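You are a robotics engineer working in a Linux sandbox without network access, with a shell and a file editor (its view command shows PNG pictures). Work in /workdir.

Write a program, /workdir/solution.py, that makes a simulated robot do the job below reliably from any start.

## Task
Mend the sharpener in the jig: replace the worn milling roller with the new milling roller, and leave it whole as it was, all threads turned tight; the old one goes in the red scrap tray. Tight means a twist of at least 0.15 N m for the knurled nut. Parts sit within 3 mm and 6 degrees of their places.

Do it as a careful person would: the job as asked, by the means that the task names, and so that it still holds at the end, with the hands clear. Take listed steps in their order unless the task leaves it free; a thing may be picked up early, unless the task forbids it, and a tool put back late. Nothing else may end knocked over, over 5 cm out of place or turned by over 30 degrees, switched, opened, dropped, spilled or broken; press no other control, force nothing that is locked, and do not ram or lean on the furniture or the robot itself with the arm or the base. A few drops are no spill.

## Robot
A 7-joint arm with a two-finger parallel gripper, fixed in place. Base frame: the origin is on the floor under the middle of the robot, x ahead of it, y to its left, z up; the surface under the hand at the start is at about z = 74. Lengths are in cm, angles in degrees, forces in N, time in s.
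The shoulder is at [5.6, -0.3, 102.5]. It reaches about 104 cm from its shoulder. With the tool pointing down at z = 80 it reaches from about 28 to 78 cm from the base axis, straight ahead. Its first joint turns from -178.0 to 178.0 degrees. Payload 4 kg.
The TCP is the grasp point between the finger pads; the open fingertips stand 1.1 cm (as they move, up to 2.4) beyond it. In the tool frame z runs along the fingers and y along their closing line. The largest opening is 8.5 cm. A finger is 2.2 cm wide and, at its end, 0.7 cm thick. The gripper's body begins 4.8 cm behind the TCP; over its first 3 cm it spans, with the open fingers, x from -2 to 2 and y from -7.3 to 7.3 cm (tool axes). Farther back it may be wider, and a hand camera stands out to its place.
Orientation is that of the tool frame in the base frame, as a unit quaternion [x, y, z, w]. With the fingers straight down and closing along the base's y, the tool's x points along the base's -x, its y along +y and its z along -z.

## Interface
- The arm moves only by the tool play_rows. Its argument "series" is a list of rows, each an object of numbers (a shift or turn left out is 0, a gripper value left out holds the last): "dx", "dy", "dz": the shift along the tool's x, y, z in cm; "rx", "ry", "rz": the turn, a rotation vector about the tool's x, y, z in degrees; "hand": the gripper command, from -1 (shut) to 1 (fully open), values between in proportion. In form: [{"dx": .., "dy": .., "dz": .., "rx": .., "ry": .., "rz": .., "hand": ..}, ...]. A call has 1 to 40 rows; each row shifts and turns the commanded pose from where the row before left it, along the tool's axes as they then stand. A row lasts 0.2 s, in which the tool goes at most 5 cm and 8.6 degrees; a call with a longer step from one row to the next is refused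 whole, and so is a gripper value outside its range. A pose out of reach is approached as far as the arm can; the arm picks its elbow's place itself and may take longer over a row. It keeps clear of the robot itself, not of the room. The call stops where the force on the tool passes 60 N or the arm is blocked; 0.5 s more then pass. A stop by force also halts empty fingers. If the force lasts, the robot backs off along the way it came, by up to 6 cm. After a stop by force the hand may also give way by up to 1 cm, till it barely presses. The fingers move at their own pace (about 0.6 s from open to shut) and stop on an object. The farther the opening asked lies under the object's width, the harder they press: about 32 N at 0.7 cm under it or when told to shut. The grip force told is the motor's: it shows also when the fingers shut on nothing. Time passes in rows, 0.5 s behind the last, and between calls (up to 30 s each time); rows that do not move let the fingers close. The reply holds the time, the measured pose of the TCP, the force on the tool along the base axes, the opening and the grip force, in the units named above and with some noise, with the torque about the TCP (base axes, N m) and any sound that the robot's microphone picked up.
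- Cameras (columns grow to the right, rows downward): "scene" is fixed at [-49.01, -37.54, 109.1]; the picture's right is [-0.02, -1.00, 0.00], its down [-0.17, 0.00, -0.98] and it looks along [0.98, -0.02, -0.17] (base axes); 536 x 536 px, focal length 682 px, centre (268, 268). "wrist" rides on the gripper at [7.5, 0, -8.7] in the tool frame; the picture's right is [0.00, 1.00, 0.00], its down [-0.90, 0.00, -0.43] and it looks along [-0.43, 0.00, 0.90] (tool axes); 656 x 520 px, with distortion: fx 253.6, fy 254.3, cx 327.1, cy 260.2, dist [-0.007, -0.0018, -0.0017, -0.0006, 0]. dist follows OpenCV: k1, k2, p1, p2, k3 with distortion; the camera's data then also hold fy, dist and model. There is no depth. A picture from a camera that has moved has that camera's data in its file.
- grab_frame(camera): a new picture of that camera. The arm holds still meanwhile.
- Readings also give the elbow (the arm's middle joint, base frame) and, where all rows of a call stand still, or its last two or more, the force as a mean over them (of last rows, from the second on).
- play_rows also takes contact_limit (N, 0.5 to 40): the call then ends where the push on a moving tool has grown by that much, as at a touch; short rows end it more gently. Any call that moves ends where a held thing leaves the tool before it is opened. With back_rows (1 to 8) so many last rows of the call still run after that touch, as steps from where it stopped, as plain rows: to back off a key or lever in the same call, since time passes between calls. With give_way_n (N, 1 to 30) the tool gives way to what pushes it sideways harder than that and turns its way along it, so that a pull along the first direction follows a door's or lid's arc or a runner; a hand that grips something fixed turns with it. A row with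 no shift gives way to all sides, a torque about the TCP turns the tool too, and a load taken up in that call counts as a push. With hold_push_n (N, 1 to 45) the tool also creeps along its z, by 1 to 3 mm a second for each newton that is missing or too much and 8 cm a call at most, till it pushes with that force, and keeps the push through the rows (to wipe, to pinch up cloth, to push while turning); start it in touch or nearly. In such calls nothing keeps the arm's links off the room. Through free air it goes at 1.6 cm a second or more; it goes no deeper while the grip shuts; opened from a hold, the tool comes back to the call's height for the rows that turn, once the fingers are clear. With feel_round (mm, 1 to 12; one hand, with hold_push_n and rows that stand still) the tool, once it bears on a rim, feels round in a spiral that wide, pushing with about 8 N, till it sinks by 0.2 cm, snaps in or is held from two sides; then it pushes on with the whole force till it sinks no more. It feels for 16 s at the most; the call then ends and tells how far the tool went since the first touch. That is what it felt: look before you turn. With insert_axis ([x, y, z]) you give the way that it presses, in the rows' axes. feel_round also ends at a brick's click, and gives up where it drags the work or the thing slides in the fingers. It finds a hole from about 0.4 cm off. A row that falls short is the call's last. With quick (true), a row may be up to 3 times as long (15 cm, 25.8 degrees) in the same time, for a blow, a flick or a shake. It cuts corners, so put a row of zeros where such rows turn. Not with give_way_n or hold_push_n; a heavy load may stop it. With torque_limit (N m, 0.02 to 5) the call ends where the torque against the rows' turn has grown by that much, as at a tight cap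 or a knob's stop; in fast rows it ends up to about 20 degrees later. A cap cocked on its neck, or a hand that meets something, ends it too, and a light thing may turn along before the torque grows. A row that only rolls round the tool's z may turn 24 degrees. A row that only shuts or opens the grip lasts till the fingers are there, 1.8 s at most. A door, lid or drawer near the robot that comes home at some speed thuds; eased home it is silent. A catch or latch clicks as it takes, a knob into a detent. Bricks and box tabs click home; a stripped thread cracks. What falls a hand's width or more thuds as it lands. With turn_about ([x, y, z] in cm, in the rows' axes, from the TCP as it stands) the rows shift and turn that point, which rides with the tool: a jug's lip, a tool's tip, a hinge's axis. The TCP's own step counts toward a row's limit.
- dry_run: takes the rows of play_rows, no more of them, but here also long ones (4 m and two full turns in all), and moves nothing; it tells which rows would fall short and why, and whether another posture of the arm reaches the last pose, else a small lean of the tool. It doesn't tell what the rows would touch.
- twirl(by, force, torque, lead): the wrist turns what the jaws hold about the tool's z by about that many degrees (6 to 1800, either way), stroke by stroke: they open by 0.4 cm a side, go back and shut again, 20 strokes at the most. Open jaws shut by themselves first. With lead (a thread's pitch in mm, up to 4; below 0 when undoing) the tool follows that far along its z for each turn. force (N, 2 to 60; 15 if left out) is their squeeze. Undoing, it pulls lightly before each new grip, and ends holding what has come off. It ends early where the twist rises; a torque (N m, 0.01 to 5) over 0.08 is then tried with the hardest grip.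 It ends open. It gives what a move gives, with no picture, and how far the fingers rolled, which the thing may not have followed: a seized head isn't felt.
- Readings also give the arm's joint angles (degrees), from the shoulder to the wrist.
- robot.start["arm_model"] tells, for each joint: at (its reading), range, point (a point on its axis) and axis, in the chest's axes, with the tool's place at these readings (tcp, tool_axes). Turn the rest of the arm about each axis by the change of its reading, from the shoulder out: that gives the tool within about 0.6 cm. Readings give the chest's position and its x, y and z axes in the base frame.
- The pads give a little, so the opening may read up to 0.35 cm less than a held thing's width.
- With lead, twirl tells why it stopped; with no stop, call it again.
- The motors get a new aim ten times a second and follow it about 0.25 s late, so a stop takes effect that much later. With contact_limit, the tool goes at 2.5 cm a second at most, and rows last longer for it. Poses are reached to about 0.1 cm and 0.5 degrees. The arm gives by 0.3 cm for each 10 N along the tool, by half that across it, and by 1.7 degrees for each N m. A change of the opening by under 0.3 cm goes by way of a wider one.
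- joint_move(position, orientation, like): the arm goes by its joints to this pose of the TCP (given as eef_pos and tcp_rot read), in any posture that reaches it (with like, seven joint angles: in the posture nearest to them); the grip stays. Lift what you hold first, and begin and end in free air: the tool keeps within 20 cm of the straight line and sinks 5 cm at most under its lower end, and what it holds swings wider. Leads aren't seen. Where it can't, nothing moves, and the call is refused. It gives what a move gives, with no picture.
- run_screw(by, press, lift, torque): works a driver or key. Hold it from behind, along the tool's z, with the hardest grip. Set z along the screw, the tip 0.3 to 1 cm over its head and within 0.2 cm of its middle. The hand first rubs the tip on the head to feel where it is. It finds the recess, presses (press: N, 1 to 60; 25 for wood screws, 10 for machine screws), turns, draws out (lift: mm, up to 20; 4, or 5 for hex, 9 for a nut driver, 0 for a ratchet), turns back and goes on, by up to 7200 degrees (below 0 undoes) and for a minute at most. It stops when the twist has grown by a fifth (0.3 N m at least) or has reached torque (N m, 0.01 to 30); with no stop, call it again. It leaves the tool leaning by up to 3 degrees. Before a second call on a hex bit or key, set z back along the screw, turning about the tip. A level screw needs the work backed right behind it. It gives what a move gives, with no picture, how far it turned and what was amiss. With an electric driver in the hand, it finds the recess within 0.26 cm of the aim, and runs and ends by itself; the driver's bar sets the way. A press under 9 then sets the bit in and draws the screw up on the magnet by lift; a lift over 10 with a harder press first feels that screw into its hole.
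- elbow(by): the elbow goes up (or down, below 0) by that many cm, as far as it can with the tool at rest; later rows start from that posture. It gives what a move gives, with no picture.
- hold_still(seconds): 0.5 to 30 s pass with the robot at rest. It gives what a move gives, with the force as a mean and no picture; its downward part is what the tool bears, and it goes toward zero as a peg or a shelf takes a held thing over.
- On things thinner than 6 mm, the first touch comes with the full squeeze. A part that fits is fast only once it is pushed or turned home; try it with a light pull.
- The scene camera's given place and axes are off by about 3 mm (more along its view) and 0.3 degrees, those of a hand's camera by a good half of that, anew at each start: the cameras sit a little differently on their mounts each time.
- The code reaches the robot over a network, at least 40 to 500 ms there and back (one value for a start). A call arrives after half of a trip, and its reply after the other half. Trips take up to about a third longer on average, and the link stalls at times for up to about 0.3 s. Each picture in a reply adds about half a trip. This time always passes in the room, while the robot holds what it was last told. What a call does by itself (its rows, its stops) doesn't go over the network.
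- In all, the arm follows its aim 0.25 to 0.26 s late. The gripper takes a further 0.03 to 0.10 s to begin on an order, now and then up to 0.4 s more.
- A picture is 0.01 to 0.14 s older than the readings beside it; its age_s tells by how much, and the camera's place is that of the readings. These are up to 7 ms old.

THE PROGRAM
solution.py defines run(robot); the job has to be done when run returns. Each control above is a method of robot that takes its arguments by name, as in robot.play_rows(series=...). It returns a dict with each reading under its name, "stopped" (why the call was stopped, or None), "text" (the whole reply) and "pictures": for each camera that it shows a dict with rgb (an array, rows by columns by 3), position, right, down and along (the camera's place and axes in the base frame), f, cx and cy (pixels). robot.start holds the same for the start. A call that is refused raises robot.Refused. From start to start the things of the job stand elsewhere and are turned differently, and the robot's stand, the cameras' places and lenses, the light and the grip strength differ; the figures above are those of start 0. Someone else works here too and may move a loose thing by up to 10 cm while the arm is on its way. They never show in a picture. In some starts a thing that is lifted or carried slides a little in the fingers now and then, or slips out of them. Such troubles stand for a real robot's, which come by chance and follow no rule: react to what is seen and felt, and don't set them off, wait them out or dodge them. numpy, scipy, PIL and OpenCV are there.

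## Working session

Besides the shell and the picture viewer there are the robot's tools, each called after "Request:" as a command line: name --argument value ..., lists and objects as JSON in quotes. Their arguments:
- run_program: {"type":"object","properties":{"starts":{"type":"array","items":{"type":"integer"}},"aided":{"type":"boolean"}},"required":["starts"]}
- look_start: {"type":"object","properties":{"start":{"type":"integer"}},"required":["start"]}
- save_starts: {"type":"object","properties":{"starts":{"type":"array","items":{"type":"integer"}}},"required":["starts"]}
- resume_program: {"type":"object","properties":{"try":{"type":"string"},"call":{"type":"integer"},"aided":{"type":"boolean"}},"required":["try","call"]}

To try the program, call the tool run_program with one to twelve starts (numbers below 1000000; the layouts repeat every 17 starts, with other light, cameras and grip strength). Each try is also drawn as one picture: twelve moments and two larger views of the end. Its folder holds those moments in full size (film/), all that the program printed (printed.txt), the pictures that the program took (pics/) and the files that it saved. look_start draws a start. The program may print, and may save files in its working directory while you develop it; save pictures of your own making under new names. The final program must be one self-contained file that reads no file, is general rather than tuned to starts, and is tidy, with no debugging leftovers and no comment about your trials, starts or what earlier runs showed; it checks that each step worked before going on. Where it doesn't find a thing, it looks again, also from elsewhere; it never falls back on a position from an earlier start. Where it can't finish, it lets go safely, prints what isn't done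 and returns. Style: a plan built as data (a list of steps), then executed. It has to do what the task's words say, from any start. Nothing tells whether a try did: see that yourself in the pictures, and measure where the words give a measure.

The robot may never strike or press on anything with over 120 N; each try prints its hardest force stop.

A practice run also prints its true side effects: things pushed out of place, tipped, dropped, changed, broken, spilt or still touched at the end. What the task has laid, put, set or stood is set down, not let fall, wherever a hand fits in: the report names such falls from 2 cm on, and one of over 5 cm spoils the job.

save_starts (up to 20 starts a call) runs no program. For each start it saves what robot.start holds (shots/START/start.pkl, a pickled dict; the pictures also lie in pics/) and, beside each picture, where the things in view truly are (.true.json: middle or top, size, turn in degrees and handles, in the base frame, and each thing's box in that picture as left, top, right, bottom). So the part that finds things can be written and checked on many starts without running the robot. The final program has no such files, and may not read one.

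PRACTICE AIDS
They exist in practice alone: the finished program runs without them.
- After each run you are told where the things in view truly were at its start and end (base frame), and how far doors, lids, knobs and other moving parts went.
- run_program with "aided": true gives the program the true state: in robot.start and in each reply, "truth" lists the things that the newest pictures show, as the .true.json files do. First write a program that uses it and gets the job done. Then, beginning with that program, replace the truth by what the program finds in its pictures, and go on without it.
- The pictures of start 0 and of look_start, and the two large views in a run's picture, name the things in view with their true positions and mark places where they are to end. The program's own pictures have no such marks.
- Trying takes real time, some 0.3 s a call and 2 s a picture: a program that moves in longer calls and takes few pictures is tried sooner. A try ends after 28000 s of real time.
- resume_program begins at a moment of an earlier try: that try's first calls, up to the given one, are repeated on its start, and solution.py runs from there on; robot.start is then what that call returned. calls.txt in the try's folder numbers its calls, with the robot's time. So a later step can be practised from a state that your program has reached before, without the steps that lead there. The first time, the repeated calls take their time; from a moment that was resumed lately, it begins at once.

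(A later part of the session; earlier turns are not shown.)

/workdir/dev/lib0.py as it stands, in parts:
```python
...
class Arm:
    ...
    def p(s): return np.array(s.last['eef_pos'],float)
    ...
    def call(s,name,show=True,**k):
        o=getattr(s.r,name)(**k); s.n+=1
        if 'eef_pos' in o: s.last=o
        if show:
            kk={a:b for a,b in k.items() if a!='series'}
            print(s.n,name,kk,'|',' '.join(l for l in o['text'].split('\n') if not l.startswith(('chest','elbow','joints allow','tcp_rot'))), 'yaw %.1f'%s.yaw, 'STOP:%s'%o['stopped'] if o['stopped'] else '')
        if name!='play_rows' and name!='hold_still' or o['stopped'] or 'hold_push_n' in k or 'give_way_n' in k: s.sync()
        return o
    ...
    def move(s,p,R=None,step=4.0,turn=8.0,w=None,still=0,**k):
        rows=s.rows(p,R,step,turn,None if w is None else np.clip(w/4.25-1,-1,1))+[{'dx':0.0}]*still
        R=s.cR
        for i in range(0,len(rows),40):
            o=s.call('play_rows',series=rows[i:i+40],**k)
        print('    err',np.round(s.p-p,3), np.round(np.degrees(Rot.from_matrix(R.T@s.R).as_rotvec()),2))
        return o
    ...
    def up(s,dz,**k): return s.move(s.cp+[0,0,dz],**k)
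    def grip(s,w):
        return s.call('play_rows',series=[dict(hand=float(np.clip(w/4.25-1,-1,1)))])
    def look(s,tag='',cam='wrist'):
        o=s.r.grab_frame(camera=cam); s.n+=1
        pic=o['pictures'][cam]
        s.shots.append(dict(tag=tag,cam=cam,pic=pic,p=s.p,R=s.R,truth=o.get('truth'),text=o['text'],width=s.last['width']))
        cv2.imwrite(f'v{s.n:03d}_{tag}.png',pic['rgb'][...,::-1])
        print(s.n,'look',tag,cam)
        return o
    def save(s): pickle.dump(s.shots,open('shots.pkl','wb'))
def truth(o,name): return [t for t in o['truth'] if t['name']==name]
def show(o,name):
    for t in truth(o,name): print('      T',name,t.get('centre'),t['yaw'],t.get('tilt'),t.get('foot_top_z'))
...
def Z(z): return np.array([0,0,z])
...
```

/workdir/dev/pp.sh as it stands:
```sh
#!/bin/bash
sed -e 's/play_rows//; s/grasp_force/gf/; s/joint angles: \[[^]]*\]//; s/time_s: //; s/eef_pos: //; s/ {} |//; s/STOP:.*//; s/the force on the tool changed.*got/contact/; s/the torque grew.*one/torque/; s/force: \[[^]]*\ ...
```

```bash
cd /workdir; dev/pp.sh runs/009_start0/log.txt | grep -v ' err '
```

```text
1  136.1 [36.66,-40.95,93.59] F[0.4,0.2,-0.5] T[0.02,-0.01,-0.02] w2.51 gf: 28.7  yaw 299.5 
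2  139.1 [36.72,-40.93,93.72] F[-0.1,-0.2,-0.1] T[0.0,-0.02,0.0] w2.51 gf: 28.7  yaw 29.5 
3  140.8 [36.71,-40.92,93.72] F[-0.2,0.9,0.3] T[0.02,0.01,0.0] w2.51 gf: 28.5  yaw 69.6 
OFF [-0.283  0.283  0.   ]
4  141.6 [36.47,-40.54,92.73] F[-0.2,-0.1,0.0] T[-0.01,-0.02,0.0] w2.51 gf: 28.9  yaw 69.5 
5  {'contact_limit': 3} | 144.4 [36.43,-40.62,91.89] F[-0.6,0.7,0.8] T[0.03,0.01,0.0] w2.51 gf: 28.9  stopped in row 11: contact yaw 69.5 
6  145.7 [36.44,-40.65,91.89] F[-0.33,0.78,3.26] T[0.02,0.04,0.02] w2.51 gf: 28.5  yaw 69.5 
      T knurled nut [36.4,-40.6,89.4] -2.0 1 [88.2,90.6]
      T sharpener body [39.6,-38.1,81.5] -135.0 0 [74.9,88.2]
7  146.5 [36.43,-40.67,92.68] F[1.2,-0.5,-0.3] T[0.0,-0.01,-0.01] w2.51 gf: 29.1  yaw 69.5 
OFF [ 0.212  0.212 -0.   ]
8  147.2 [36.87,-40.64,92.5] F[-0.6,-0.4,-0.5] T[-0.01,0.05,0.0] w2.51 gf: 29.1  yaw 69.5 
9  {'contact_limit': 3} | 149.9 [36.88,-40.67,91.9] F[0.0,0.3,-0.4] T[-0.01,-0.02,0.01] w2.51 gf: 28.8  stopped in row 10: contact yaw 69.5 
10  151.2 [36.89,-40.69,91.89] F[-0.7,0.66,3.42] T[0.01,0.06,-0.02] w2.51 gf: 28.6  yaw 69.5 
      T knurled nut [36.9,-40.6,89.4] -2.0 1 [88.2,90.6]
      T sharpener body [39.6,-38.1,81.5] -135.0 0 [74.9,88.2]
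11  152.0 [36.84,-40.65,92.68] F[0.1,0.2,-1.1] T[-0.04,0.02,0.02] w2.51 gf: 28.9  yaw 69.5 
OFF [-0.141  0.141  0.   ]
12  152.7 [36.49,-40.74,92.56] F[0.3,0.2,0.7] T[-0.04,0.01,0.02] w2.51 gf: 28.8  yaw 69.4 
13  {'contact_limit': 3} | 155.4 [36.51,-40.78,91.88] F[-0.5,-0.6,0.5] T[-0.01,-0.01,0.0] w2.51 gf: 29.2  stopped in row 11: contact yaw 69.5 
14  156.8 [36.52,-40.8,91.88] F[-0.67,0.67,3.66] T[0.02,0.01,0.01] w2.51 gf: 29.0  yaw 69.5 
      T knurled nut [36.5,-40.7,89.4] -2.0 1 [88.2,90.6]
      T sharpener body [39.6,-38.1,81.5] -135.0 0 [74.9,88.2]
15  157.6 [36.73,-40.89,91.77] F[0.9,0.0,1.0] T[-0.01,-0.01,0.01] w2.51 gf: 28.2  yaw 69.5 
16  {'contact_limit': 3} | 159.3 [36.71,-41.01,91.38] F[0.3,-1.4,0.0] T[-0.03,-0.14,0.03] w2.51 gf: 28.7  stopped in row 6: contact yaw 69.4 
17  160.7 [36.66,-40.96,91.39] F[1.68,-2.26,-0.3] T[-0.12,-0.2,-0.01] w2.51 gf: 28.8  yaw 69.5 
      T knurled nut [36.7,-40.9,88.9] -3.0 0 [87.7,90.1]
THREAD
18  {'torque_limit': 0.1} | 165.8 [36.74,-40.98,91.32] F[2.4,-1.7,1.6] T[-0.09,0.02,0.03] w2.51 gf: 28.6  yaw 141.7 
      T knurled nut [36.7,-40.9,88.8] 70.0 0 [87.6,90.0]
22  {'torque_limit': 0.1} | 176.8 [36.69,-40.93,91.1] F[1.1,-1.7,-0.1] T[-0.02,-0.07,-0.02] w2.46 gf: 28.3  yaw 141.5 
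      T knurled nut [36.7,-40.9,88.7] 141.0 0 [87.5,90.0]
26  {'torque_limit': 0.1} | 187.8 [36.69,-40.94,91.12] F[-0.2,-0.8,2.3] T[0.01,-0.15,-0.03] w2.5 gf: 28.5  yaw 141.5 
      T knurled nut [36.7,-41.0,88.7] -147.0 0 [87.5,89.9]
30  {'torque_limit': 0.1} | 198.9 [36.72,-40.91,90.9] F[0.9,-1.7,0.7] T[-0.05,-0.13,0.02] w2.47 gf: 28.5  yaw 141.6 
      T knurled nut [36.8,-40.9,88.6] -74.0 0 [87.4,89.8]
34  {'torque_limit': 0.1} | 209.7 [36.7,-40.95,90.84] F[1.9,-0.9,1.2] T[-0.01,-0.13,-0.01] w2.46 gf: 28.2  yaw 141.5 
      T knurled nut [36.7,-41.0,88.5] -3.0 0 [87.3,89.7]
38  {'torque_limit': 0.1} | 220.6 [36.7,-40.91,90.68] F[0.8,-1.4,0.4] T[-0.13,-0.14,-0.01] w2.48 gf: 28.5  yaw 141.6 
      T knurled nut [36.7,-41.0,88.4] 69.0 0 [87.2,89.6]
42  {'torque_limit': 0.1} | 231.5 [36.69,-40.92,90.56] F[0.6,-2.3,-1.3] T[0.08,-0.22,0.04] w2.49 gf: 28.8  yaw 141.7 
      T knurled nut [36.7,-40.9,88.4] 141.0 0 [87.1,89.6]
46  {'torque_limit': 0.1} | 240.8 [36.73,-41.01,90.51] F[1.4,0.1,-0.1] T[0.01,-0.01,-0.08] w2.47 gf: 28.6  stopped in row 8: torque yaw 277.2 
      T knurled nut [36.7,-40.9,88.3] -11.0 0 [87.1,89.5]
47 hold_still {'seconds': 0.5} | 241.9 [36.74,-41.02,90.51] F[1.55,0.12,0.14] T[0.03,-0.02,-0.02] w2.47 gf: 28.8  yaw 277.4 
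48  243.9 [36.73,-41.06,90.5] F[0.54,-0.85,0.03] T[0.04,-0.06,0.03] w2.47 gf: 28.2  yaw 274.6 
      T knurled nut [36.7,-41.0,88.3] -14.0 0 [87.1,89.5]
49  245.9 [36.7,-41.02,90.51] F[0.15,-2.57,0.0] T[-0.06,-0.09,0.04] w2.47 gf: 28.3  yaw 271.3 
      T knurled nut [36.7,-41.0,88.3] -17.0 0 [87.1,89.5]
50  247.8 [36.72,-41.03,90.5] F[0.03,-2.33,-0.13] T[0.0,-0.07,0.02] w2.47 gf: 29.0  yaw 268.7 
      T knurled nut [36.7,-41.0,88.3] -19.0 0 [87.1,89.5]
51  249.8 [36.72,-41.05,90.5] F[0.02,-1.19,-0.09] T[0.01,-0.18,0.08] w2.47 gf: 28.1  yaw 265.5 
      T knurled nut [36.7,-41.0,88.3] -22.0 0 [87.1,89.5]
52  251.7 [36.71,-41.04,90.5] F[0.74,-2.25,0.04] T[-0.02,-0.04,0.1] w2.47 gf: 28.9  yaw 262.5 
      T knurled nut [36.7,-41.0,88.3] -25.0 0 [87.1,89.5]
53  253.7 [36.71,-41.04,90.5] F[-0.37,-1.99,0.14] T[-0.03,-0.09,0.09] w2.47 gf: 28.7  yaw 259.6 
      T knurled nut [36.7,-41.0,88.3] -28.0 0 [87.1,89.5]
54  255.7 [36.72,-41.03,90.49] F[-0.19,-0.57,0.18] T[-0.02,-0.05,0.08] w2.47 gf: 28.6  yaw 256.7 
      T knurled nut [36.7,-41.0,88.3] -31.0 0 [87.1,89.5]
55  257.6 [36.72,-41.04,90.49] F[-0.66,0.09,0.22] T[0.03,-0.03,0.12] w2.47 gf: 28.7  yaw 253.7 
      T knurled nut [36.7,-41.0,88.3] -33.0 0 [87.1,89.5]
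56  258.8 [36.72,-41.04,90.5] F[-0.21,0.0,0.06] T[0.01,-0.03,0.01] w3.47 gf: 0.1  yaw 253.2 
57  259.5 [36.63,-40.96,93.56] F[0.3,-0.1,0.1] T[-0.02,0.0,-0.01] w3.47 gf: 0.1  yaw 253.2 
58 look end wrist
```

```bash
cd /workdir; tail -8 runs/009_start0/calls.txt; cat dev/lib0.py > solution.py; cat >> solution.py <<'E'
import sys
def run(robot):
    sys.stdout=open('log.txt','w',buffering=1)
    robot.start.update(robot.hold_still(seconds=0.5))
    a=Arm(robot)
    for tq in range(14):
        o=a.call('play_rows',series=[dict(rz=2)]*4+[{'dx':0}]*2); show(o,'knurled nut')
    o=a.call('play_rows',series=[dict(hand=-1)])
    for tq in range(3):
        o=a.call('play_rows',series=[dict(rz=2)]*4+[{'dx':0}]*2); show(o,'knurled nut')
    print([ (k,v) for k,v in o.items() if k not in('truth','text')])
    print(truth(o,'knurled nut'))
    a.grip(3.5); a.up(3); a.look('end')
E
```

```text
111 249.8 s play_rows
112 251.7 s play_rows
113 253.7 s play_rows
114 255.7 s play_rows
115 257.6 s play_rows
116 258.8 s play_rows
117 259.5 s play_rows
118 259.6 s grab_frame
```

Request:
resume_program --try "009_start0" --call 115 --aided true

```text
start 0: the program ran to its end; ended at 293 s after 22 calls; force stops 0; side effects: none; picture: runs/010_start0/film.png
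truly, at the start (base frame, cm): new milling roller middle [18.8, -51.5, 78.3], turned -140.0 degrees; ring gear middle [39.6, -38.2, 85.3], turned -135.0 degrees; sharpener top middle [39.6, -38.2, 87.0], turned -135.0 degrees; knurled nut middle [42.4, -35.3, 88.3], turned -135.0 degrees; knurled nut middle [36.8, -41.0, 88.3], turned -135.0 degrees; worn milling roller middle [38.8, -37.4, 83.6], turned -135.0 degrees; red scrap tray top [29.7, -56.6, 74.4], turned -135.0 degrees; sharpener body middle [39.6, -38.2, 81.5], turned -135.0 degrees; roller holder middle [18.8, -51.5, 75.6], turned -140.0 degrees
truly, at the end (base frame, cm): new milling roller middle [18.8, -51.5, 78.3], turned -140.0 degrees; ring gear middle [39.6, -38.2, 85.3], turned -136.0 degrees; sharpener top middle [39.6, -38.2, 87.0], turned -136.0 degrees; knurled nut middle [42.4, -35.4, 88.3], turned -136.0 degrees; knurled nut middle [36.7, -41.0, 88.3], turned -58.0 degrees; worn milling roller middle [38.8, -37.4, 83.6], turned -136.0 degrees; red scrap tray top [29.7, -56.6, 74.4], turned -135.0 degrees; sharpener body middle [39.6, -38.2, 81.5], turned -136.0 degrees; scrap tray middle [29.7, -56.6, 75.4], turned -135.0 degrees; roller holder middle [18.8, -51.5, 75.6], turned -140.0 degrees; leaflet middle [63.2, -68.1, 87.3], turned -141.0 degrees
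```

```bash
cd /workdir; dev/pp.sh runs/010_start0/log.txt | grep -v ' err ' | paste - - | cut -c1-220; tail -5 runs/010_start0/log.txt | head -2 | cut -c1-1500;  cat runs/010_start0/printed.txt
```

```text
1  261.2 [36.7,-41.02,90.49] F[-0.19,-0.15,-0.46] T[-0.06,0.0,0.18] w2.48 gf: 28.7  yaw 245.7 	      T knurled nut [36.7,-41.0,88.3] -41.0 0 [87.1,89.5]
2  262.9 [36.71,-41.01,90.5] F[-0.44,-0.21,-0.03] T[0.01,0.0,0.33] w2.48 gf: 28.8  yaw 237.9 	      T knurled nut [36.7,-41.0,88.3] -48.0 0 [87.1,89.5]
3  264.7 [36.7,-41.01,90.5] F[-0.12,0.17,-0.04] T[-0.1,-0.03,0.37] w2.52 gf: 29.1  yaw 230.1 	      T knurled nut [36.7,-41.0,88.3] -54.0 0 [87.1,89.5]
4  266.4 [36.7,-41.02,90.51] F[-0.7,0.93,-0.04] T[0.01,0.03,0.24] w2.54 gf: 31.3  yaw 221.9 	      T knurled nut [36.7,-41.0,88.3] -55.0 0 [87.1,89.5]
5  268.2 [36.67,-41.01,90.53] F[-0.43,0.21,-0.22] T[-0.01,-0.09,0.19] w2.62 gf: 31.7  yaw 213.9 	      T knurled nut [36.7,-41.0,88.3] -55.0 0 [87.1,89.5]
6  270.0 [36.67,-40.99,90.53] F[0.99,-0.32,-0.14] T[-0.05,-0.05,0.09] w2.56 gf: 30.5  yaw 205.5 	      T knurled nut [36.7,-41.0,88.3] -55.0 0 [87.1,89.5]
7  271.7 [36.65,-41.01,90.55] F[-2.44,0.34,0.01] T[0.09,0.09,0.21] w2.46 gf: 28.5  yaw 197.7 	      T knurled nut [36.8,-41.0,88.3] -55.0 0 [87.1,89.5]
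8  273.5 [36.77,-40.97,90.6] F[0.2,0.9,-1.59] T[0.0,-0.02,0.31] w2.52 gf: 29.9  yaw 190.2 	      T knurled nut [36.8,-41.0,88.3] -56.0 0 [87.1,89.5]
9  275.2 [36.64,-41.01,90.57] F[-0.84,2.62,0.27] T[0.05,0.05,0.32] w2.57 gf: 31.5  yaw 181.9 	      T knurled nut [36.8,-41.0,88.3] -56.0 0 [87.1,89.5]
10  277.8 [36.65,-41.03,90.58] F[-0.66,1.27,0.35] T[-0.15,0.02,0.16] w2.57 gf: 31.5  yaw 173.5 	      T knurled nut [36.8,-41.1,88.3] -56.0 0 [87.1,89.5]
11  279.5 [36.71,-40.98,90.54] F[-0.2,0.05,0.13] T[0.02,0.0,0.08] w2.51 gf: 29.7  yaw 165.7 	      T knurled nut [36.7,-41.0,88.3] -57.0 0 [87.1,89.5]
12  281.3 [36.69,-40.98,90.54] F[-0.05,0.49,0.2] T[-0.05,0.06,0.34] w2.46 gf: 29.2  yaw 158.1 	      T knurled nut [36.7,-41.0,88.3] -57.0 0 [87.1,89.5]
13  283.0 [36.76,-41.01,90.56] F[-0.43,1.84,0.15] T[-0.06,0.05,0.33] w2.55 gf: 30.2  yaw 149.8 	      T knurled nut [36.7,-41.0,88.3] -57.0 0 [87.1,89.5]
14  284.8 [36.73,-41.0,90.55] F[0.4,2.75,2.57] T[0.04,0.01,0.17] w2.63 gf: 31.6  yaw 141.8 	      T knurled nut [36.7,-41.0,88.3] -58.0 0 [87.1,89.5]
15  285.6 [36.73,-41.01,90.55] F[0.12,3.1,2.61] T[-0.04,0.0,0.21] w2.63 gf: 31.7  yaw 141.7 	16  287.3 [36.68,-41.0,90.54] F[0.59,3.19,2.91] T[-0.04,0.04,0.16] w2.57 gf: 31.0  yaw 133.7 
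      T knurled nut [36.7,-41.0,88.3] -58.0 0 [87.1,89.5]	17  289.1 [36.69,-40.97,90.54] F[0.14,0.63,0.25] T[-0.11,0.1,-0.02] w2.51 gf: 28.9  yaw 125.5 
      T knurled nut [36.7,-41.0,88.3] -58.0 0 [87.1,89.5]	18  290.8 [36.68,-40.95,90.54] F[-0.36,2.45,0.57] T[0.11,-0.03,0.34] w2.51 gf: 29.1  yaw 118.2 
      T knurled nut [36.7,-41.0,88.3] -58.0 0 [87.1,89.5]	[('stopped',None),('time_s',290.8),('eef_pos',[36.68,-40.95,90.54]),('tcp_rot',[0.514,0.858,0.003,0.002]),('force',[-0.5,2.8,0.9]),('mean force',[-0.36,2.45,0.57]
[{'name': 'knurled nut','centre': [42.5,-35.4,88.3],'size': [2.6,2.5,2.4],'yaw': -136.0,'tilt': 0,'foot_top_z': [87.1,89.5]},{'name': 'knurled nut','centre': [36.7,-41.0,88.3],'size': [2.6,2.5,2.4],'y	19  292.0 [36.64,-4
20  292.8 [36.54,-40.97,93.54] F[1.0,0.5,-0.3] T[-0.04,0.01,-0.01] w3.53 gf: 0.1  yaw 117.3 	21 look end wrist
[{'name': 'knurled nut', 'centre': [42.5, -35.4, 88.3], 'size': [2.6, 2.5, 2.4], 'yaw': -136.0, 'tilt': 0, 'foot_top_z': [87.1, 89.5]}, {'name': 'knurled nut', 'centre': [36.7, -41.0, 88.3], 'size': [2.6, 2.5, 2.4], 'yaw': -58.0, 'tilt': 0, 'foot_top_z': [87.1, 89.5]}]
19 play_rows {} | time_s: 292.0 eef_pos: [36.64, -41.02, 90.54] force: [-0.4, 0.0, -0.7] mean force: [-0.08, 1.01, 0.15] torque: [-0.02, 0.0, 0.0] width: 3.53 grasp_force: 0.0 joint angles: [-19.2, 46.9, 63.8, 86.8, -43.5, 73.6, -154.1] yaw 117.5 
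```

```bash
cd /workdir; grep -c heard runs/010_start0/log.txt; cat dev/lib0.py > solution.py; cat >> solution.py <<'E'
import sys
def run(robot):
    sys.stdout=open('log.txt','w',buffering=1)
    robot.start.update(robot.hold_still(seconds=0.5))
    a=Arm(robot)
    c=np.array([39.586,-38.17,0]); n=c+1.1*F
    name='worn milling roller'
    o=a.look('x'); show(o,name); show(o,'sharpener body'); print(a.p)
    for off in (0.3*F,-0.3*U,0.2*F,0.2*U,-0.2*F,0.1*U,0*U):
        print('OFF',off)
        a.move(n+off+Z(92.8))
        o=a.move(n+off+Z(87.2),step=0.15,contact_limit=4); a.cp[:2]=(n+off)[:2]
        o=a.move(a.cp-Z(0.1),still=3); show(o,name); show(o,'sharpener body')
        if off.any(): a.move(n+off+Z(92.8),step=0.5)
    a.grip(3); a.up(5); o=a.look('end'); show(o,name)
    a.save()
E
```

```text
0
```

Request:
resume_program --try "005_start0" --call 151 --aided true

```text
start 0: the program ran to its end; ended at 360 s after 32 calls; force stops 0; side effects: none; picture: runs/011_start0/film.png
truly, at the start (base frame, cm): new milling roller middle [18.8, -51.5, 78.3], turned -140.0 degrees; ring gear middle [39.6, -38.2, 85.3], turned -135.0 degrees; sharpener top middle [39.6, -38.2, 87.0], turned -135.0 degrees; knurled nut middle [42.4, -35.3, 88.3], turned -135.0 degrees; knurled nut middle [36.8, -41.0, 88.3], turned -135.0 degrees; worn milling roller middle [38.8, -37.4, 83.6], turned -135.0 degrees; red scrap tray top [29.7, -56.6, 74.4], turned -135.0 degrees; sharpener body middle [39.6, -38.2, 81.5], turned -135.0 degrees; roller holder middle [18.8, -51.5, 75.6], turned -140.0 degrees
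truly, at the end (base frame, cm): new milling roller middle [18.8, -51.5, 78.3], turned -140.0 degrees; ring gear middle [55.9, -31.7, 74.4], turned -135.0 degrees; sharpener top middle [48.8, -24.7, 75.3], turned -135.0 degrees; knurled nut middle [45.2, -15.5, 75.2], turned 153.0 degrees; knurled nut middle [40.2, -20.5, 75.2], turned 153.0 degrees; worn milling roller middle [38.8, -37.5, 83.6], turned -121.0 degrees; red scrap tray top [29.7, -56.6, 74.4], turned -135.0 degrees; sharpener body middle [39.6, -38.2, 81.5], turned -135.0 degrees; scrap tray middle [29.7, -56.6, 75.4], turned -135.0 degrees; roller holder middle [18.8, -51.5, 75.6], turned -140.0 degrees; leaflet middle [63.2, -68.1, 87.3], turned -141.0 degrees
```

```bash
cd /workdir; dev/pp.sh $(ls -d runs/* | tail -1)/log.txt | grep -v ' err '
```

```text
1 look x wrist
      T worn milling roller [38.8,-37.4,90.5] -131.0 0 [87.6,93.4]
      T sharpener body [39.5,-38.2,81.5] -135.0 0 [74.9,88.2]
[ 38.82 -37.49  93.08]
OFF [-0.212  0.212  0.   ]
2  295.8 [38.59,-37.25,92.78] F[0.4,0.2,-0.8] T[0.02,0.0,-0.02] w1.34 gf: 28.3  yaw 135.1 
3  {'contact_limit': 4} | 300.2 [38.54,-37.17,90.3] F[0.4,-0.4,-0.7] T[-0.01,-0.01,0.0] w1.34 gf: 28.2  stopped in row 19: contact yaw 135.1 
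4  301.5 [38.54,-37.17,90.18] F[0.05,0.19,-0.4] T[0.0,0.0,0.0] w1.34 gf: 28.1  yaw 135.1 
      T worn milling roller [38.5,-37.1,87.7] -131.0 0 [84.8,90.6]
      T sharpener body [39.5,-38.2,81.5] -135.0 0 [74.9,88.2]
5  303.3 [38.6,-37.17,92.83] F[0.0,-0.3,0.5] T[-0.01,0.0,0.0] w1.34 gf: 28.1  yaw 135.1 
OFF [ 0.212  0.212 -0.   ]
6  304.1 [38.99,-37.19,92.88] F[-0.1,0.3,-0.7] T[-0.02,0.02,0.01] w1.34 gf: 28.7  yaw 135.1 
7  {'contact_limit': 4} | 309.1 [38.94,-37.19,90.12] F[0.0,0.0,0.1] T[-0.01,0.0,-0.05] w1.34 gf: 28.2  stopped in row 22: contact yaw 135.1 
8  310.4 [38.96,-37.19,90.12] F[0.13,-0.38,0.13] T[0.04,-0.02,-0.01] w1.34 gf: 28.4  yaw 135.1 
      T worn milling roller [38.9,-37.1,87.6] -131.0 0 [84.7,90.5]
      T sharpener body [39.5,-38.2,81.5] -135.0 0 [74.9,88.2]
9  312.2 [38.98,-37.25,92.78] F[0.1,0.0,-1.1] T[-0.03,0.0,0.0] w1.34 gf: 27.9  yaw 135.1 
OFF [-0.141  0.141  0.   ]
10  313.0 [38.67,-37.35,92.73] F[-0.5,0.0,0.2] T[0.0,0.01,-0.03] w1.34 gf: 28.1  yaw 135.0 
11  {'contact_limit': 4} | 317.7 [38.64,-37.28,90.13] F[-0.7,-0.6,-1.0] T[0.01,0.01,-0.02] w1.31 gf: 27.5  stopped in row 21: contact yaw 135.1 
12  319.1 [38.72,-37.29,90.03] F[0.56,-0.96,0.37] T[-0.04,-0.02,0.02] w1.31 gf: 27.8  yaw 135.1 
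      T worn milling roller [38.7,-37.2,87.5] -121.0 0 [84.6,90.4]
      T sharpener body [39.5,-38.2,81.5] -135.0 0 [74.9,88.2]
13  320.8 [38.58,-37.21,92.81] F[-0.4,-0.5,-0.3] T[-0.01,-0.03,-0.01] w1.31 gf: 27.4  yaw 135.1 
OFF [-0.141 -0.141  0.   ]
14  321.6 [38.6,-37.56,92.82] F[0.2,-1.0,-0.6] T[0.07,0.03,-0.01] w1.31 gf: 27.2  yaw 135.1 
15  {'contact_limit': 4} | 326.6 [38.76,-37.54,89.84] F[1.3,0.7,0.6] T[0.02,-0.04,0.01] w1.31 gf: 27.1  stopped in row 22: contact yaw 135.1 
16  327.9 [38.74,-37.56,89.85] F[1.25,2.2,2.07] T[0.11,-0.1,0.04] w1.36 gf: 27.8  yaw 135.1 
      T worn milling roller [38.7,-37.5,87.3] -121.0 1 [84.4,90.2]
      T sharpener body [39.5,-38.2,81.5] -135.0 0 [74.9,88.2]
17  329.9 [38.7,-37.57,92.79] F[0.0,-1.0,-0.8] T[0.0,-0.02,0.01] w1.36 gf: 27.5  yaw 135.1 
OFF [ 0.141 -0.141 -0.   ]
18  330.6 [38.9,-37.58,92.85] F[0.3,0.2,-0.2] T[-0.03,-0.01,0.04] w1.36 gf: 27.6  yaw 135.1 
19  {'contact_limit': 4} | 338.8 [38.91,-37.54,87.06] F[0.4,0.8,-0.2] T[0.02,-0.02,0.01] w1.36 gf: 27.4  yaw 135.1 
20  340.2 [38.84,-37.56,87.08] F[1.08,-0.09,-0.61] T[0.0,-0.08,-0.01] w1.36 gf: 27.3  yaw 135.1 
      T worn milling roller [38.8,-37.5,84.6] -120.0 1 [81.6,87.5]
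      T sharpener body [39.6,-38.2,81.5] -135.0 0 [74.9,88.2]
21  343.1 [38.83,-37.61,92.66] F[-0.1,-0.5,-0.8] T[-0.01,0.05,0.02] w1.36 gf: 27.1  yaw 135.1 
OFF [-0.071 -0.071  0.   ]
22  343.9 [38.74,-37.51,92.64] F[-0.2,0.1,-1.0] T[0.01,0.01,0.01] w1.36 gf: 27.5  yaw 135.1 
23  {'contact_limit': 4} | 348.2 [38.64,-37.49,90.1] F[0.9,0.1,0.3] T[-0.01,0.0,-0.02] w1.36 gf: 27.4  stopped in row 19: contact yaw 135.1 
24  349.6 [38.64,-37.5,90.09] F[-0.01,0.37,2.51] T[-0.03,0.04,0.01] w1.36 gf: 27.3  yaw 135.1 
      T worn milling roller [38.6,-37.4,87.6] -120.0 1 [84.7,90.5]
      T sharpener body [39.6,-38.2,81.5] -135.0 0 [74.9,88.2]
25  351.3 [38.8,-37.34,92.77] F[0.5,-0.1,-1.4] T[0.01,-0.01,0.02] w1.36 gf: 27.2  yaw 135.1 
OFF [-0. -0.  0.]
26  352.1 [38.88,-37.35,92.84] F[-0.9,0.6,0.0] T[-0.01,0.03,0.05] w1.36 gf: 27.1  yaw 135.1 
27  {'contact_limit': 4} | 356.9 [38.75,-37.35,90.12] F[-1.3,-0.2,0.3] T[-0.02,0.04,0.01] w1.36 gf: 27.8  stopped in row 21: contact yaw 135.1 
28  358.2 [38.75,-37.47,90.01] F[0.11,-0.31,-0.22] T[-0.06,-0.03,0.03] w1.36 gf: 27.5  yaw 135.1 
      T worn milling roller [38.7,-37.4,87.5] -120.0 1 [84.6,90.4]
      T sharpener body [39.6,-38.2,81.5] -135.0 0 [74.9,88.2]
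29  359.2 [38.75,-37.47,90.01] F[0.08,-0.2,-0.3] T[-0.03,0.01,-0.03] w2.96 gf: 0.1  yaw 135.1 
30  360.2 [38.67,-37.56,95.05] F[-0.3,0.1,0.7] T[-0.03,0.0,0.03] w2.96 gf: 0.1  yaw 135.1 
31 look end wrist
      T worn milling roller [38.8,-37.5,83.6] -121.0 0 [80.7,86.5]
```

```bash
cd /workdir; cat dev/lib0.py > solution.py; cat >> solution.py <<'E'
import sys
def run(robot):
    sys.stdout=open('log.txt','w',buffering=1)
    robot.start.update(robot.hold_still(seconds=0.5))
    a=Arm(robot)
    c=np.array([39.586,-38.17,0]); n=c
    o=a.look('x')
    name='ring gear' if truth(o,'ring gear')[0]['centre'][2]>87 else 'sharpener top'
    show(o,name); show(o,'sharpener body'); print(a.p)
    foot=truth(o,name)[0]['foot_top_z'][0]; h=a.p[2]-foot
    home=84.9 if name=='ring gear' else 85.7
    for off in (0.35*F,-0.25*U,0.15*F,0*U):
        print('OFF',off)
        a.move(n+off+Z(89.2+h))
        for k in range(4):
            o=a.move(n+off+Z(home-0.2+h),step=0.15,contact_limit=4); a.cp[:2]=(n+off)[:2]
            o=a.move(a.cp-Z(0.15),still=3); show(o,name); 
            if o['mean force'][2]>3: break
        show(o,'sharpener body'); show(o,'worn milling roller')
        if off.any(): a.move(n+off+Z(89.2+h),step=0.5)
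    a.grip(7.5); a.up(5); o=a.look('end'); show(o,name)
    a.save()
E
```

```text
(no output)
```

Request:
resume_program --try "005_start0" --call 134 --aided true

```text
start 0: the program ran to its end; ended at 310 s after 24 calls; force stops 0; side effects: none; picture: runs/012_start0/film.png
truly, at the start (base frame, cm): new milling roller middle [18.8, -51.5, 78.3], turned -140.0 degrees; ring gear middle [39.6, -38.2, 85.3], turned -135.0 degrees; sharpener top middle [39.6, -38.2, 87.0], turned -135.0 degrees; knurled nut middle [42.4, -35.3, 88.3], turned -135.0 degrees; knurled nut middle [36.8, -41.0, 88.3], turned -135.0 degrees; worn milling roller middle [38.8, -37.4, 83.6], turned -135.0 degrees; red scrap tray top [29.7, -56.6, 74.4], turned -135.0 degrees; sharpener body middle [39.6, -38.2, 81.5], turned -135.0 degrees; roller holder middle [18.8, -51.5, 75.6], turned -140.0 degrees
truly, at the end (base frame, cm): new milling roller middle [18.8, -51.5, 78.3], turned -140.0 degrees; ring gear middle [39.6, -38.2, 85.3], turned -135.0 degrees; sharpener top middle [48.8, -24.8, 75.3], turned -135.0 degrees; knurled nut middle [45.2, -15.5, 75.2], turned 154.0 degrees; knurled nut middle [40.2, -20.5, 75.2], turned 153.0 degrees; worn milling roller middle [38.8, -37.4, 83.6], turned -135.0 degrees; red scrap tray top [29.7, -56.6, 74.4], turned -135.0 degrees; sharpener body middle [39.6, -38.1, 81.5], turned -135.0 degrees; scrap tray middle [29.7, -56.6, 75.4], turned -135.0 degrees; roller holder middle [18.8, -51.5, 75.6], turned -140.0 degrees; leaflet middle [63.2, -68.1, 87.3], turned -141.0 degrees
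```

Request:
resume_program --try "005_start0" --call 119 --aided true

```text
start 0: the program ran to its end; ended at 310 s after 38 calls; force stops 0; side effects: none; picture: runs/013_start0/film.png
truly, at the start (base frame, cm): new milling roller middle [18.8, -51.5, 78.3], turned -140.0 degrees; ring gear middle [39.6, -38.2, 85.3], turned -135.0 degrees; sharpener top middle [39.6, -38.2, 87.0], turned -135.0 degrees; knurled nut middle [42.4, -35.3, 88.3], turned -135.0 degrees; knurled nut middle [36.8, -41.0, 88.3], turned -135.0 degrees; worn milling roller middle [38.8, -37.4, 83.6], turned -135.0 degrees; red scrap tray top [29.7, -56.6, 74.4], turned -135.0 degrees; sharpener body middle [39.6, -38.2, 81.5], turned -135.0 degrees; roller holder middle [18.8, -51.5, 75.6], turned -140.0 degrees
truly, at the end (base frame, cm): new milling roller middle [18.8, -51.5, 78.3], turned -140.0 degrees; ring gear middle [39.6, -38.1, 85.3], turned -135.0 degrees; sharpener top middle [39.7, -38.2, 87.0], turned -135.0 degrees; knurled nut middle [45.3, -15.5, 75.2], turned 153.0 degrees; knurled nut middle [40.2, -20.5, 75.2], turned 153.0 degrees; worn milling roller middle [38.8, -37.4, 83.6], turned -135.0 degrees; red scrap tray top [29.7, -56.6, 74.4], turned -135.0 degrees; sharpener body middle [39.6, -38.2, 81.5], turned -135.0 degrees; scrap tray middle [29.7, -56.6, 75.4], turned -135.0 degrees; roller holder middle [18.8, -51.5, 75.6], turned -140.0 degrees; leaflet middle [63.2, -68.1, 87.3], turned -141.0 degrees
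```

```bash
cd /workdir; for d in $(ls -d runs/* | tail -2); do dev/pp.sh $d/log.txt | grep -v ' err ' | sed 's/gf: [0-9.]*//'; done
```

```text
1 look x wrist
      T ring gear [39.6,-38.1,89.8] -135.0 0 [89.4,90.2]
      T sharpener body [39.6,-38.2,81.5] -135.0 0 [74.9,88.2]
[ 39.56 -38.1   91.25]
OFF [-0.247  0.247  0.   ]
2  275.9 [39.4,-37.91,91.03] F[0.4,0.3,-0.8] T[0.01,-0.01,-0.02] w5.78   yaw 224.9 
3  {'contact_limit': 4} | 278.4 [39.33,-37.84,90.05] F[0.1,0.1,0.5] T[-0.01,0.02,0.0] w5.78   stopped in row 10: contact yaw 224.9 
4  279.7 [39.35,-37.93,90.05] F[-0.32,1.18,4.04] T[0.01,0.01,-0.01] w5.78   yaw 224.9 
      T ring gear [39.4,-37.9,88.6] -135.0 0 [88.2,89.0]
      T sharpener body [39.6,-38.2,81.5] -135.0 0 [74.9,88.2]
      T worn milling roller [38.8,-37.4,83.6] -135.0 0 [80.7,86.5]
5  280.9 [39.37,-37.94,91.04] F[0.0,-0.3,0.6] T[-0.01,0.0,0.0] w5.78   yaw 224.9 
OFF [ 0.177  0.177 -0.   ]
6  281.7 [39.8,-37.95,90.98] F[-0.1,0.3,-0.5] T[-0.02,0.02,0.01] w5.78   yaw 224.9 
7  {'contact_limit': 4} | 284.0 [39.78,-37.99,90.06] F[0.0,0.2,0.1] T[-0.01,0.01,-0.05] w5.78   stopped in row 9: contact yaw 224.9 
8  285.4 [39.79,-38.0,90.06] F[-0.12,0.4,3.83] T[0.06,-0.02,0.02] w5.78   yaw 224.9 
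      T ring gear [39.8,-38.0,88.6] -135.0 0 [88.2,89.0]
      T sharpener body [39.6,-38.2,81.5] -135.0 0 [74.9,88.2]
      T worn milling roller [38.8,-37.4,83.6] -135.0 0 [80.7,86.5]
9  286.5 [39.79,-37.98,91.07] F[0.1,0.0,-1.0] T[-0.03,0.0,0.0] w5.78   yaw 224.9 
OFF [-0.106  0.106  0.   ]
10  287.3 [39.54,-38.09,91.01] F[-0.8,0.1,-1.1] T[-0.02,0.0,0.03] w5.78   yaw 224.9 
11  {'contact_limit': 4} | 291.3 [39.53,-38.09,88.75] F[0.2,-0.4,1.3] T[-0.03,0.03,0.04] w5.78   stopped in row 17: contact yaw 224.9 
12  292.7 [39.51,-38.09,88.75] F[2.28,-0.3,2.44] T[-0.02,-0.02,-0.04] w5.78   yaw 224.9 
      T ring gear [39.5,-38.1,87.3] -135.0 0 [86.9,87.7]
13  {'contact_limit': 4} | 293.7 [39.52,-38.1,88.75] F[1.3,0.4,1.0] T[-0.04,-0.01,0.02] w5.78   stopped in row 2: contact yaw 224.9 
14  295.0 [39.52,-38.1,88.75] F[0.25,0.91,3.86] T[0.01,0.01,0.03] w5.78   yaw 224.9 
      T ring gear [39.5,-38.1,87.3] -135.0 0 [86.9,87.7]
      T sharpener body [39.6,-38.1,81.5] -135.0 0 [74.9,88.2]
      T worn milling roller [38.8,-37.3,83.6] -135.0 0 [80.7,86.5]
15  296.6 [39.49,-38.03,91.03] F[-0.8,0.0,-0.9] T[-0.01,0.0,0.04] w5.78   yaw 224.9 
OFF [-0. -0.  0.]
16  297.4 [39.57,-38.27,91.01] F[-0.2,-0.3,-0.2] T[0.03,0.01,0.02] w5.78   yaw 224.9 
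17  {'contact_limit': 4} | 304.2 [39.56,-38.18,86.74] F[0.0,0.4,-0.9] T[-0.02,-0.06,0.01] w5.78   stopped in row 30: contact yaw 224.9 
18  305.6 [39.57,-38.18,86.74] F[0.09,0.48,2.31] T[-0.06,0.08,0.0] w5.78   yaw 224.9 
      T ring gear [39.6,-38.2,85.3] -135.0 0 [84.9,85.7]
19  {'contact_limit': 4} | 306.4 [39.57,-38.18,86.74] F[-0.3,0.1,2.5] T[0.01,0.0,-0.01] w5.78   yaw 224.9 
20  307.7 [39.59,-38.19,86.74] F[-2.22,1.4,6.73] T[0.0,0.01,-0.02] w5.78   yaw 224.9 
      T ring gear [39.6,-38.2,85.3] -135.0 0 [84.9,85.7]
      T sharpener body [39.6,-38.1,81.5] -135.0 0 [74.9,88.2]
      T worn milling roller [38.8,-37.4,83.6] -135.0 0 [80.7,86.5]
21  309.1 [39.57,-38.18,86.74] F[0.04,0.12,-0.12] T[-0.01,0.04,0.0] w7.49   yaw 224.9 
22  310.2 [39.49,-38.14,91.56] F[0.3,0.6,-0.4] T[0.01,0.0,0.03] w7.49   yaw 224.9 
23 look end wrist
      T ring gear [39.6,-38.2,85.3] -135.0 0 [84.9,85.7]
1 look x wrist
      T sharpener top [39.5,-38.2,91.3] -135.0 0 [90.0,92.6]
      T sharpener body [39.6,-38.2,81.5] -135.0 0 [74.9,88.2]
[ 39.46 -38.16  91.82]
OFF [-0.247  0.247  0.   ]
2  259.9 [39.45,-37.9,91.05] F[0.5,0.3,-1.3] T[0.01,0.0,-0.02] w5.78   yaw 224.6 
3  {'contact_limit': 4} | 262.5 [39.39,-38.03,89.98] F[0.1,0.0,0.1] T[0.0,0.0,0.0] w5.78   stopped in row 10: contact yaw 224.6 
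4  263.9 [39.39,-37.94,89.98] F[-0.14,-0.53,2.41] T[-0.01,0.01,0.01] w5.78   yaw 224.6 
      T sharpener top [39.4,-37.9,89.5] -135.0 0 [88.2,90.8]
5  {'contact_limit': 4} | 265.0 [39.39,-37.91,89.98] F[-0.4,0.2,0.5] T[-0.04,0.0,0.0] w5.78   stopped in row 3: contact yaw 224.7 
6  266.4 [39.4,-37.93,89.98] F[-0.28,0.32,2.5] T[0.02,0.02,0.01] w5.78   yaw 224.6 
      T sharpener top [39.4,-37.9,89.5] -135.0 0 [88.2,90.8]
7  {'contact_limit': 4} | 267.5 [39.4,-37.92,89.98] F[-0.1,0.4,0.9] T[-0.01,0.0,-0.01] w5.78   stopped in row 3: contact yaw 224.6 
8  268.8 [39.4,-37.93,89.98] F[0.18,0.49,2.32] T[-0.02,-0.04,0.02] w5.78   yaw 224.6 
      T sharpener top [39.4,-37.9,89.5] -135.0 0 [88.2,90.8]
9  {'contact_limit': 4} | 269.9 [39.4,-37.92,89.98] F[-1.2,0.4,2.1] T[-0.03,0.01,0.0] w5.78   stopped in row 2: contact yaw 224.6 
10  271.2 [39.4,-37.93,89.98] F[-0.21,0.26,2.4] T[0.02,-0.01,0.04] w5.78   yaw 224.7 
      T sharpener top [39.4,-37.9,89.5] -135.0 0 [88.2,90.8]
      T sharpener body [39.6,-38.2,81.5] -135.0 0 [74.9,88.2]
      T worn milling roller [38.8,-37.4,83.6] -135.0 0 [80.7,86.5]
11  272.4 [39.38,-37.98,90.92] F[0.2,-0.8,-1.1] T[-0.01,0.01,0.01] w5.78   yaw 224.6 
OFF [ 0.177  0.177 -0.   ]
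12  273.1 [39.85,-37.99,90.93] F[0.5,-0.6,-1.0] T[0.0,0.02,0.0] w5.78   yaw 224.7 
13  {'contact_limit': 4} | 275.6 [39.84,-37.97,89.99] F[-0.5,0.6,0.0] T[-0.02,0.03,0.02] w5.78   stopped in row 10: contact yaw 224.6 
14  277.0 [39.85,-37.98,89.99] F[-0.56,0.74,3.92] T[-0.01,0.0,-0.02] w5.78   yaw 224.6 
      T sharpener top [39.9,-38.0,89.5] -135.0 0 [88.2,90.8]
      T sharpener body [39.6,-38.2,81.5] -135.0 0 [74.9,88.2]
      T worn milling roller [38.8,-37.4,83.6] -135.0 0 [80.7,86.5]
15  278.2 [39.89,-37.99,91.01] F[0.9,0.7,-1.2] T[-0.03,-0.01,-0.01] w5.78   yaw 224.7 
OFF [-0.106  0.106  0.   ]
16  278.9 [39.5,-38.07,90.97] F[-0.3,-0.3,-0.6] T[-0.03,-0.01,-0.05] w5.78   yaw 224.7 
17  {'contact_limit': 4} | 283.1 [39.57,-38.1,88.68] F[-0.3,-0.8,1.3] T[-0.02,0.02,-0.01] w5.78   stopped in row 18: contact yaw 224.7 
18  284.4 [39.57,-38.1,88.68] F[-0.26,0.26,2.29] T[0.0,-0.01,-0.01] w5.78   yaw 224.6 
      T sharpener top [39.6,-38.1,88.2] -135.0 0 [86.9,89.5]
19  {'contact_limit': 4} | 285.5 [39.56,-38.1,88.68] F[-0.1,0.3,0.7] T[0.01,-0.04,0.0] w5.78   stopped in row 3: contact yaw 224.6 
20  286.9 [39.56,-38.1,88.68] F[-0.04,0.23,2.74] T[0.0,0.02,0.01] w5.78   yaw 224.6 
      T sharpener top [39.6,-38.1,88.2] -135.0 0 [86.9,89.5]
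21  {'contact_limit': 4} | 288.0 [39.56,-38.1,88.68] F[-0.1,0.8,0.3] T[-0.03,-0.03,0.0] w5.78   stopped in row 3: contact yaw 224.7 
22  289.3 [39.56,-38.1,88.68] F[-0.11,0.32,2.42] T[-0.02,-0.01,-0.01] w5.78   yaw 224.6 
      T sharpener top [39.6,-38.1,88.2] -135.0 0 [86.9,89.5]
23  {'contact_limit': 4} | 290.5 [39.56,-38.1,88.68] F[0.0,1.3,1.1] T[-0.03,-0.04,0.03] w5.78   stopped in row 3: contact yaw 224.7 
24  291.9 [39.56,-38.1,88.68] F[-0.23,0.94,4.06] T[-0.01,-0.02,0.01] w5.78   yaw 224.7 
      T sharpener top [39.6,-38.1,88.2] -135.0 0 [86.9,89.5]
      T sharpener body [39.6,-38.1,81.5] -135.0 0 [74.9,88.2]
      T worn milling roller [38.8,-37.4,83.6] -135.0 0 [80.7,86.5]
25  293.4 [39.52,-38.01,91.05] F[0.6,0.1,-0.9] T[-0.01,0.03,-0.02] w5.78   yaw 224.7 
OFF [-0. -0.  0.]
26  294.2 [39.64,-38.25,91.02] F[-0.9,1.0,-0.6] T[-0.01,0.03,0.03] w5.78   yaw 224.6 
27  {'contact_limit': 4} | 297.6 [39.66,-38.19,89.23] F[-0.7,-0.3,0.1] T[0.01,0.0,0.03] w5.78   stopped in row 14: contact yaw 224.7 
28  299.0 [39.66,-38.2,89.23] F[-0.36,0.48,2.59] T[0.03,-0.03,0.01] w5.78   yaw 224.7 
      T sharpener top [39.7,-38.2,88.2] -135.0 0 [86.9,89.5]
29  {'contact_limit': 4} | 300.1 [39.63,-38.17,89.17] F[0.3,-0.1,-1.0] T[-0.01,0.0,0.0] w5.78   stopped in row 3: contact yaw 224.6 
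30  301.5 [39.62,-38.18,89.06] F[-0.04,0.04,-0.71] T[-0.01,0.01,0.0] w5.78   yaw 224.6 
      T sharpener top [39.7,-38.2,88.0] -135.0 0 [86.7,89.3]
31  {'contact_limit': 4} | 304.1 [39.62,-38.19,88.04] F[-0.6,0.0,-0.1] T[0.01,-0.02,-0.03] w5.78   stopped in row 10: contact yaw 224.7 
32  305.6 [39.63,-38.2,88.04] F[-0.19,0.45,2.03] T[0.06,-0.13,-0.03] w5.78   yaw 224.7 
      T sharpener top [39.7,-38.2,87.0] -135.0 0 [85.7,88.3]
33  {'contact_limit': 4} | 306.7 [39.62,-38.19,88.04] F[-0.1,0.2,0.2] T[-0.03,-0.03,-0.01] w5.78   stopped in row 3: contact yaw 224.7 
34  308.1 [39.63,-38.2,88.04] F[-0.36,0.14,2.7] T[-0.02,-0.09,0.02] w5.78   yaw 224.7 
      T sharpener top [39.7,-38.2,87.0] -135.0 0 [85.7,88.3]
      T sharpener body [39.6,-38.2,81.5] -135.0 0 [74.9,88.2]
      T worn milling roller [38.8,-37.4,83.6] -135.0 0 [80.7,86.5]
35  309.0 [39.65,-38.19,87.92] F[0.02,0.11,0.44] T[0.02,0.02,0.01] w7.55   yaw 224.6 
36  310.0 [39.66,-38.14,92.83] F[1.8,1.3,-0.3] T[0.0,0.01,0.01] w7.55   yaw 224.7 
37 look end wrist
      T sharpener top [39.7,-38.2,87.0] -135.0 0 [85.7,88.3]
```

```bash
cd /workdir; python3 - <<'E'
import pickle,json,glob,numpy as np
np.set_printoptions(suppress=True,precision=1,linewidth=200)
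s=pickle.load(open('shots/0/start.pkl','rb')); print([k for k in s]); print(s['arm_model']); print({k:(v if k!='rgb' else 0) for k,v in s['pictures']['wrist'].items()})
U=np.array([-1,-1,0])/2**.5; F=np.array([-1,1,0])/2**.5
for i in range(17):
    s=pickle.load(open(f'shots/{i}/start.pkl','rb'))
    T={}
    for f in glob.glob(f'shots/{i}/**/*.true.json',recursive=True):
        j=json.load(open(f)); j=j if isinstance(j,list) else j.get('things',j)
        for t in j: T[t['name']]=t
    c=np.array(T['sharpener top']['centre']); l=T.get('leaflet')
    print(i,c,s['eef_pos'],s['chest position'], (np.array([(np.array(l['centre'])-c)@U,(np.array(l['centre'])-c)@F]),l['size'],l['yaw'],l.get('tilt')) if l else None)
E
ls runs/007_start0/film | head -20
```

```text
['stopped', 'text', 'time_s', 'eef_pos', 'tcp_rot', 'force', 'torque', 'width', 'grasp_force', 'joint angles', 'elbow', 'chest position', 'chest axes', 'pictures', 'arm_model']
{'at': [-49.64, 12.07, 28.47, 76.21, -5.74, 93.09, -102.75], 'range': [[-175.0, 175.0], [-126.0, 126.0], [-175.0, 175.0], [2.0, 145.0], [-175.0, 175.0], [-117.0, 117.0], [-175.0, 175.0]], 'point': [[6.0, 0.0, -12.84], [5.59, -0.35, 0.0], [7.95, -4.11, 20.57], [11.42, -7.33, 41.08], [16.63, -27.49, 42.15], [18.98, -37.81, 42.73], [19.0, -37.81, 25.99]], 'axis': [[0.0, 0.0, 1.0], [0.762, 0.6475, 0.0], [-0.1354, 0.1594, -0.9779], [0.9717, 0.214, -0.0997], [-0.2201, 0.974, -0.0545], [0.9754, 0.2204, 0.0001], [-0.0002, 0.0006, 1.0]], 'slides': [False, False, False, False, False, False, False], 'tcp': [19.0, -37.82, 11.78], 'tool_axes': [[-1.0, 0.0003, -0.0002], [0.0003, 1.0, -0.0006], [0.0002, -0.0006, -1.0]]}
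{'position': array([ 11.5, -37.8, 123. ]), 'right': array([ 0.,  1., -0.]), 'down': array([0.9, 0. , 0.4]), 'along': array([ 0.4, -0. , -0.9]), 'f': 253.6, 'cx': 327.1, 'cy': 260.2, 'fy': 254.3, 'dist': array([-0., -0., -0., -0.,  0.]), 'model': 'radial', 'age_s': 0.03, 'rgb': 0}
0 [ 39.6 -38.2  87. ] [19.01, -37.82, 114.27] [0.01, -0.01, 102.47] None
1 [ 43.1 -41.7  87. ] [47.02, -10.74, 110.28] [-0.01, 0.01, 102.47] None
2 [ 43.1 -48.8  87. ] [9.89, -36.3, 111.43] [0.01, -0.0, 102.48] None
3 [ 32.5 -45.2  87. ] [16.94, -33.56, 110.63] [0.01, 0.01, 102.48] None
4 [ 39.6 -52.3  87. ] [-0.64, -37.64, 110.31] [-0.0, -0.01, 102.48] None
5 [ 43.1 -41.7  87. ] [28.26, -24.83, 113.81] [0.01, 0.01, 102.47] None
6 [ 50.2 -48.8  87. ] [3.0, -37.51, 113.33] [-0.01, -0.01, 102.5] None
7 [ 50.2 -48.8  87. ] [25.83, -38.02, 109.22] [0.01, 0.01, 102.48] None
8 [ 36.1 -55.9  87. ] [-2.7, -45.89, 104.89] [-0.0, 0.02, 102.48] None
9 [ 39.6 -52.3  87. ] [0.02, -37.62, 106.52] [-0.01, -0.0, 102.48] None
10 [ 43.1 -48.8  87. ] [45.34, -29.91, 106.11] [0.03, 0.01, 102.47] None
11 [ 39.6 -45.3  87. ] [24.79, -28.33, 111.2] [0.01, 0.02, 102.48] None
12 [ 36.1 -55.9  87. ] [-4.17, -37.39, 106.13] [0.01, 0.0, 102.48] None
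13 [ 46.7 -52.3  87. ] [43.75, -19.07, 107.85] [0.02, 0.02, 102.47] None
14 [ 50.2 -41.7  87. ] [35.21, -29.57, 111.0] [-0.02, 0.02, 102.49] None
15 [ 36.1 -55.9  87. ] [9.85, -36.31, 115.63] [-0.01, -0.01, 102.49] None
16 [ 43.1 -55.9  87. ] [42.73, -17.02, 114.57] [-0.0, 0.02, 102.49] None
00_0s.png
01_16s.png
02_38s.png
03_57s.png
04_73s.png
05_90s.png
06_112s.png
07_135s.png
08_159s.png
09_198s.png
10_243s.png
11_275s.png
```

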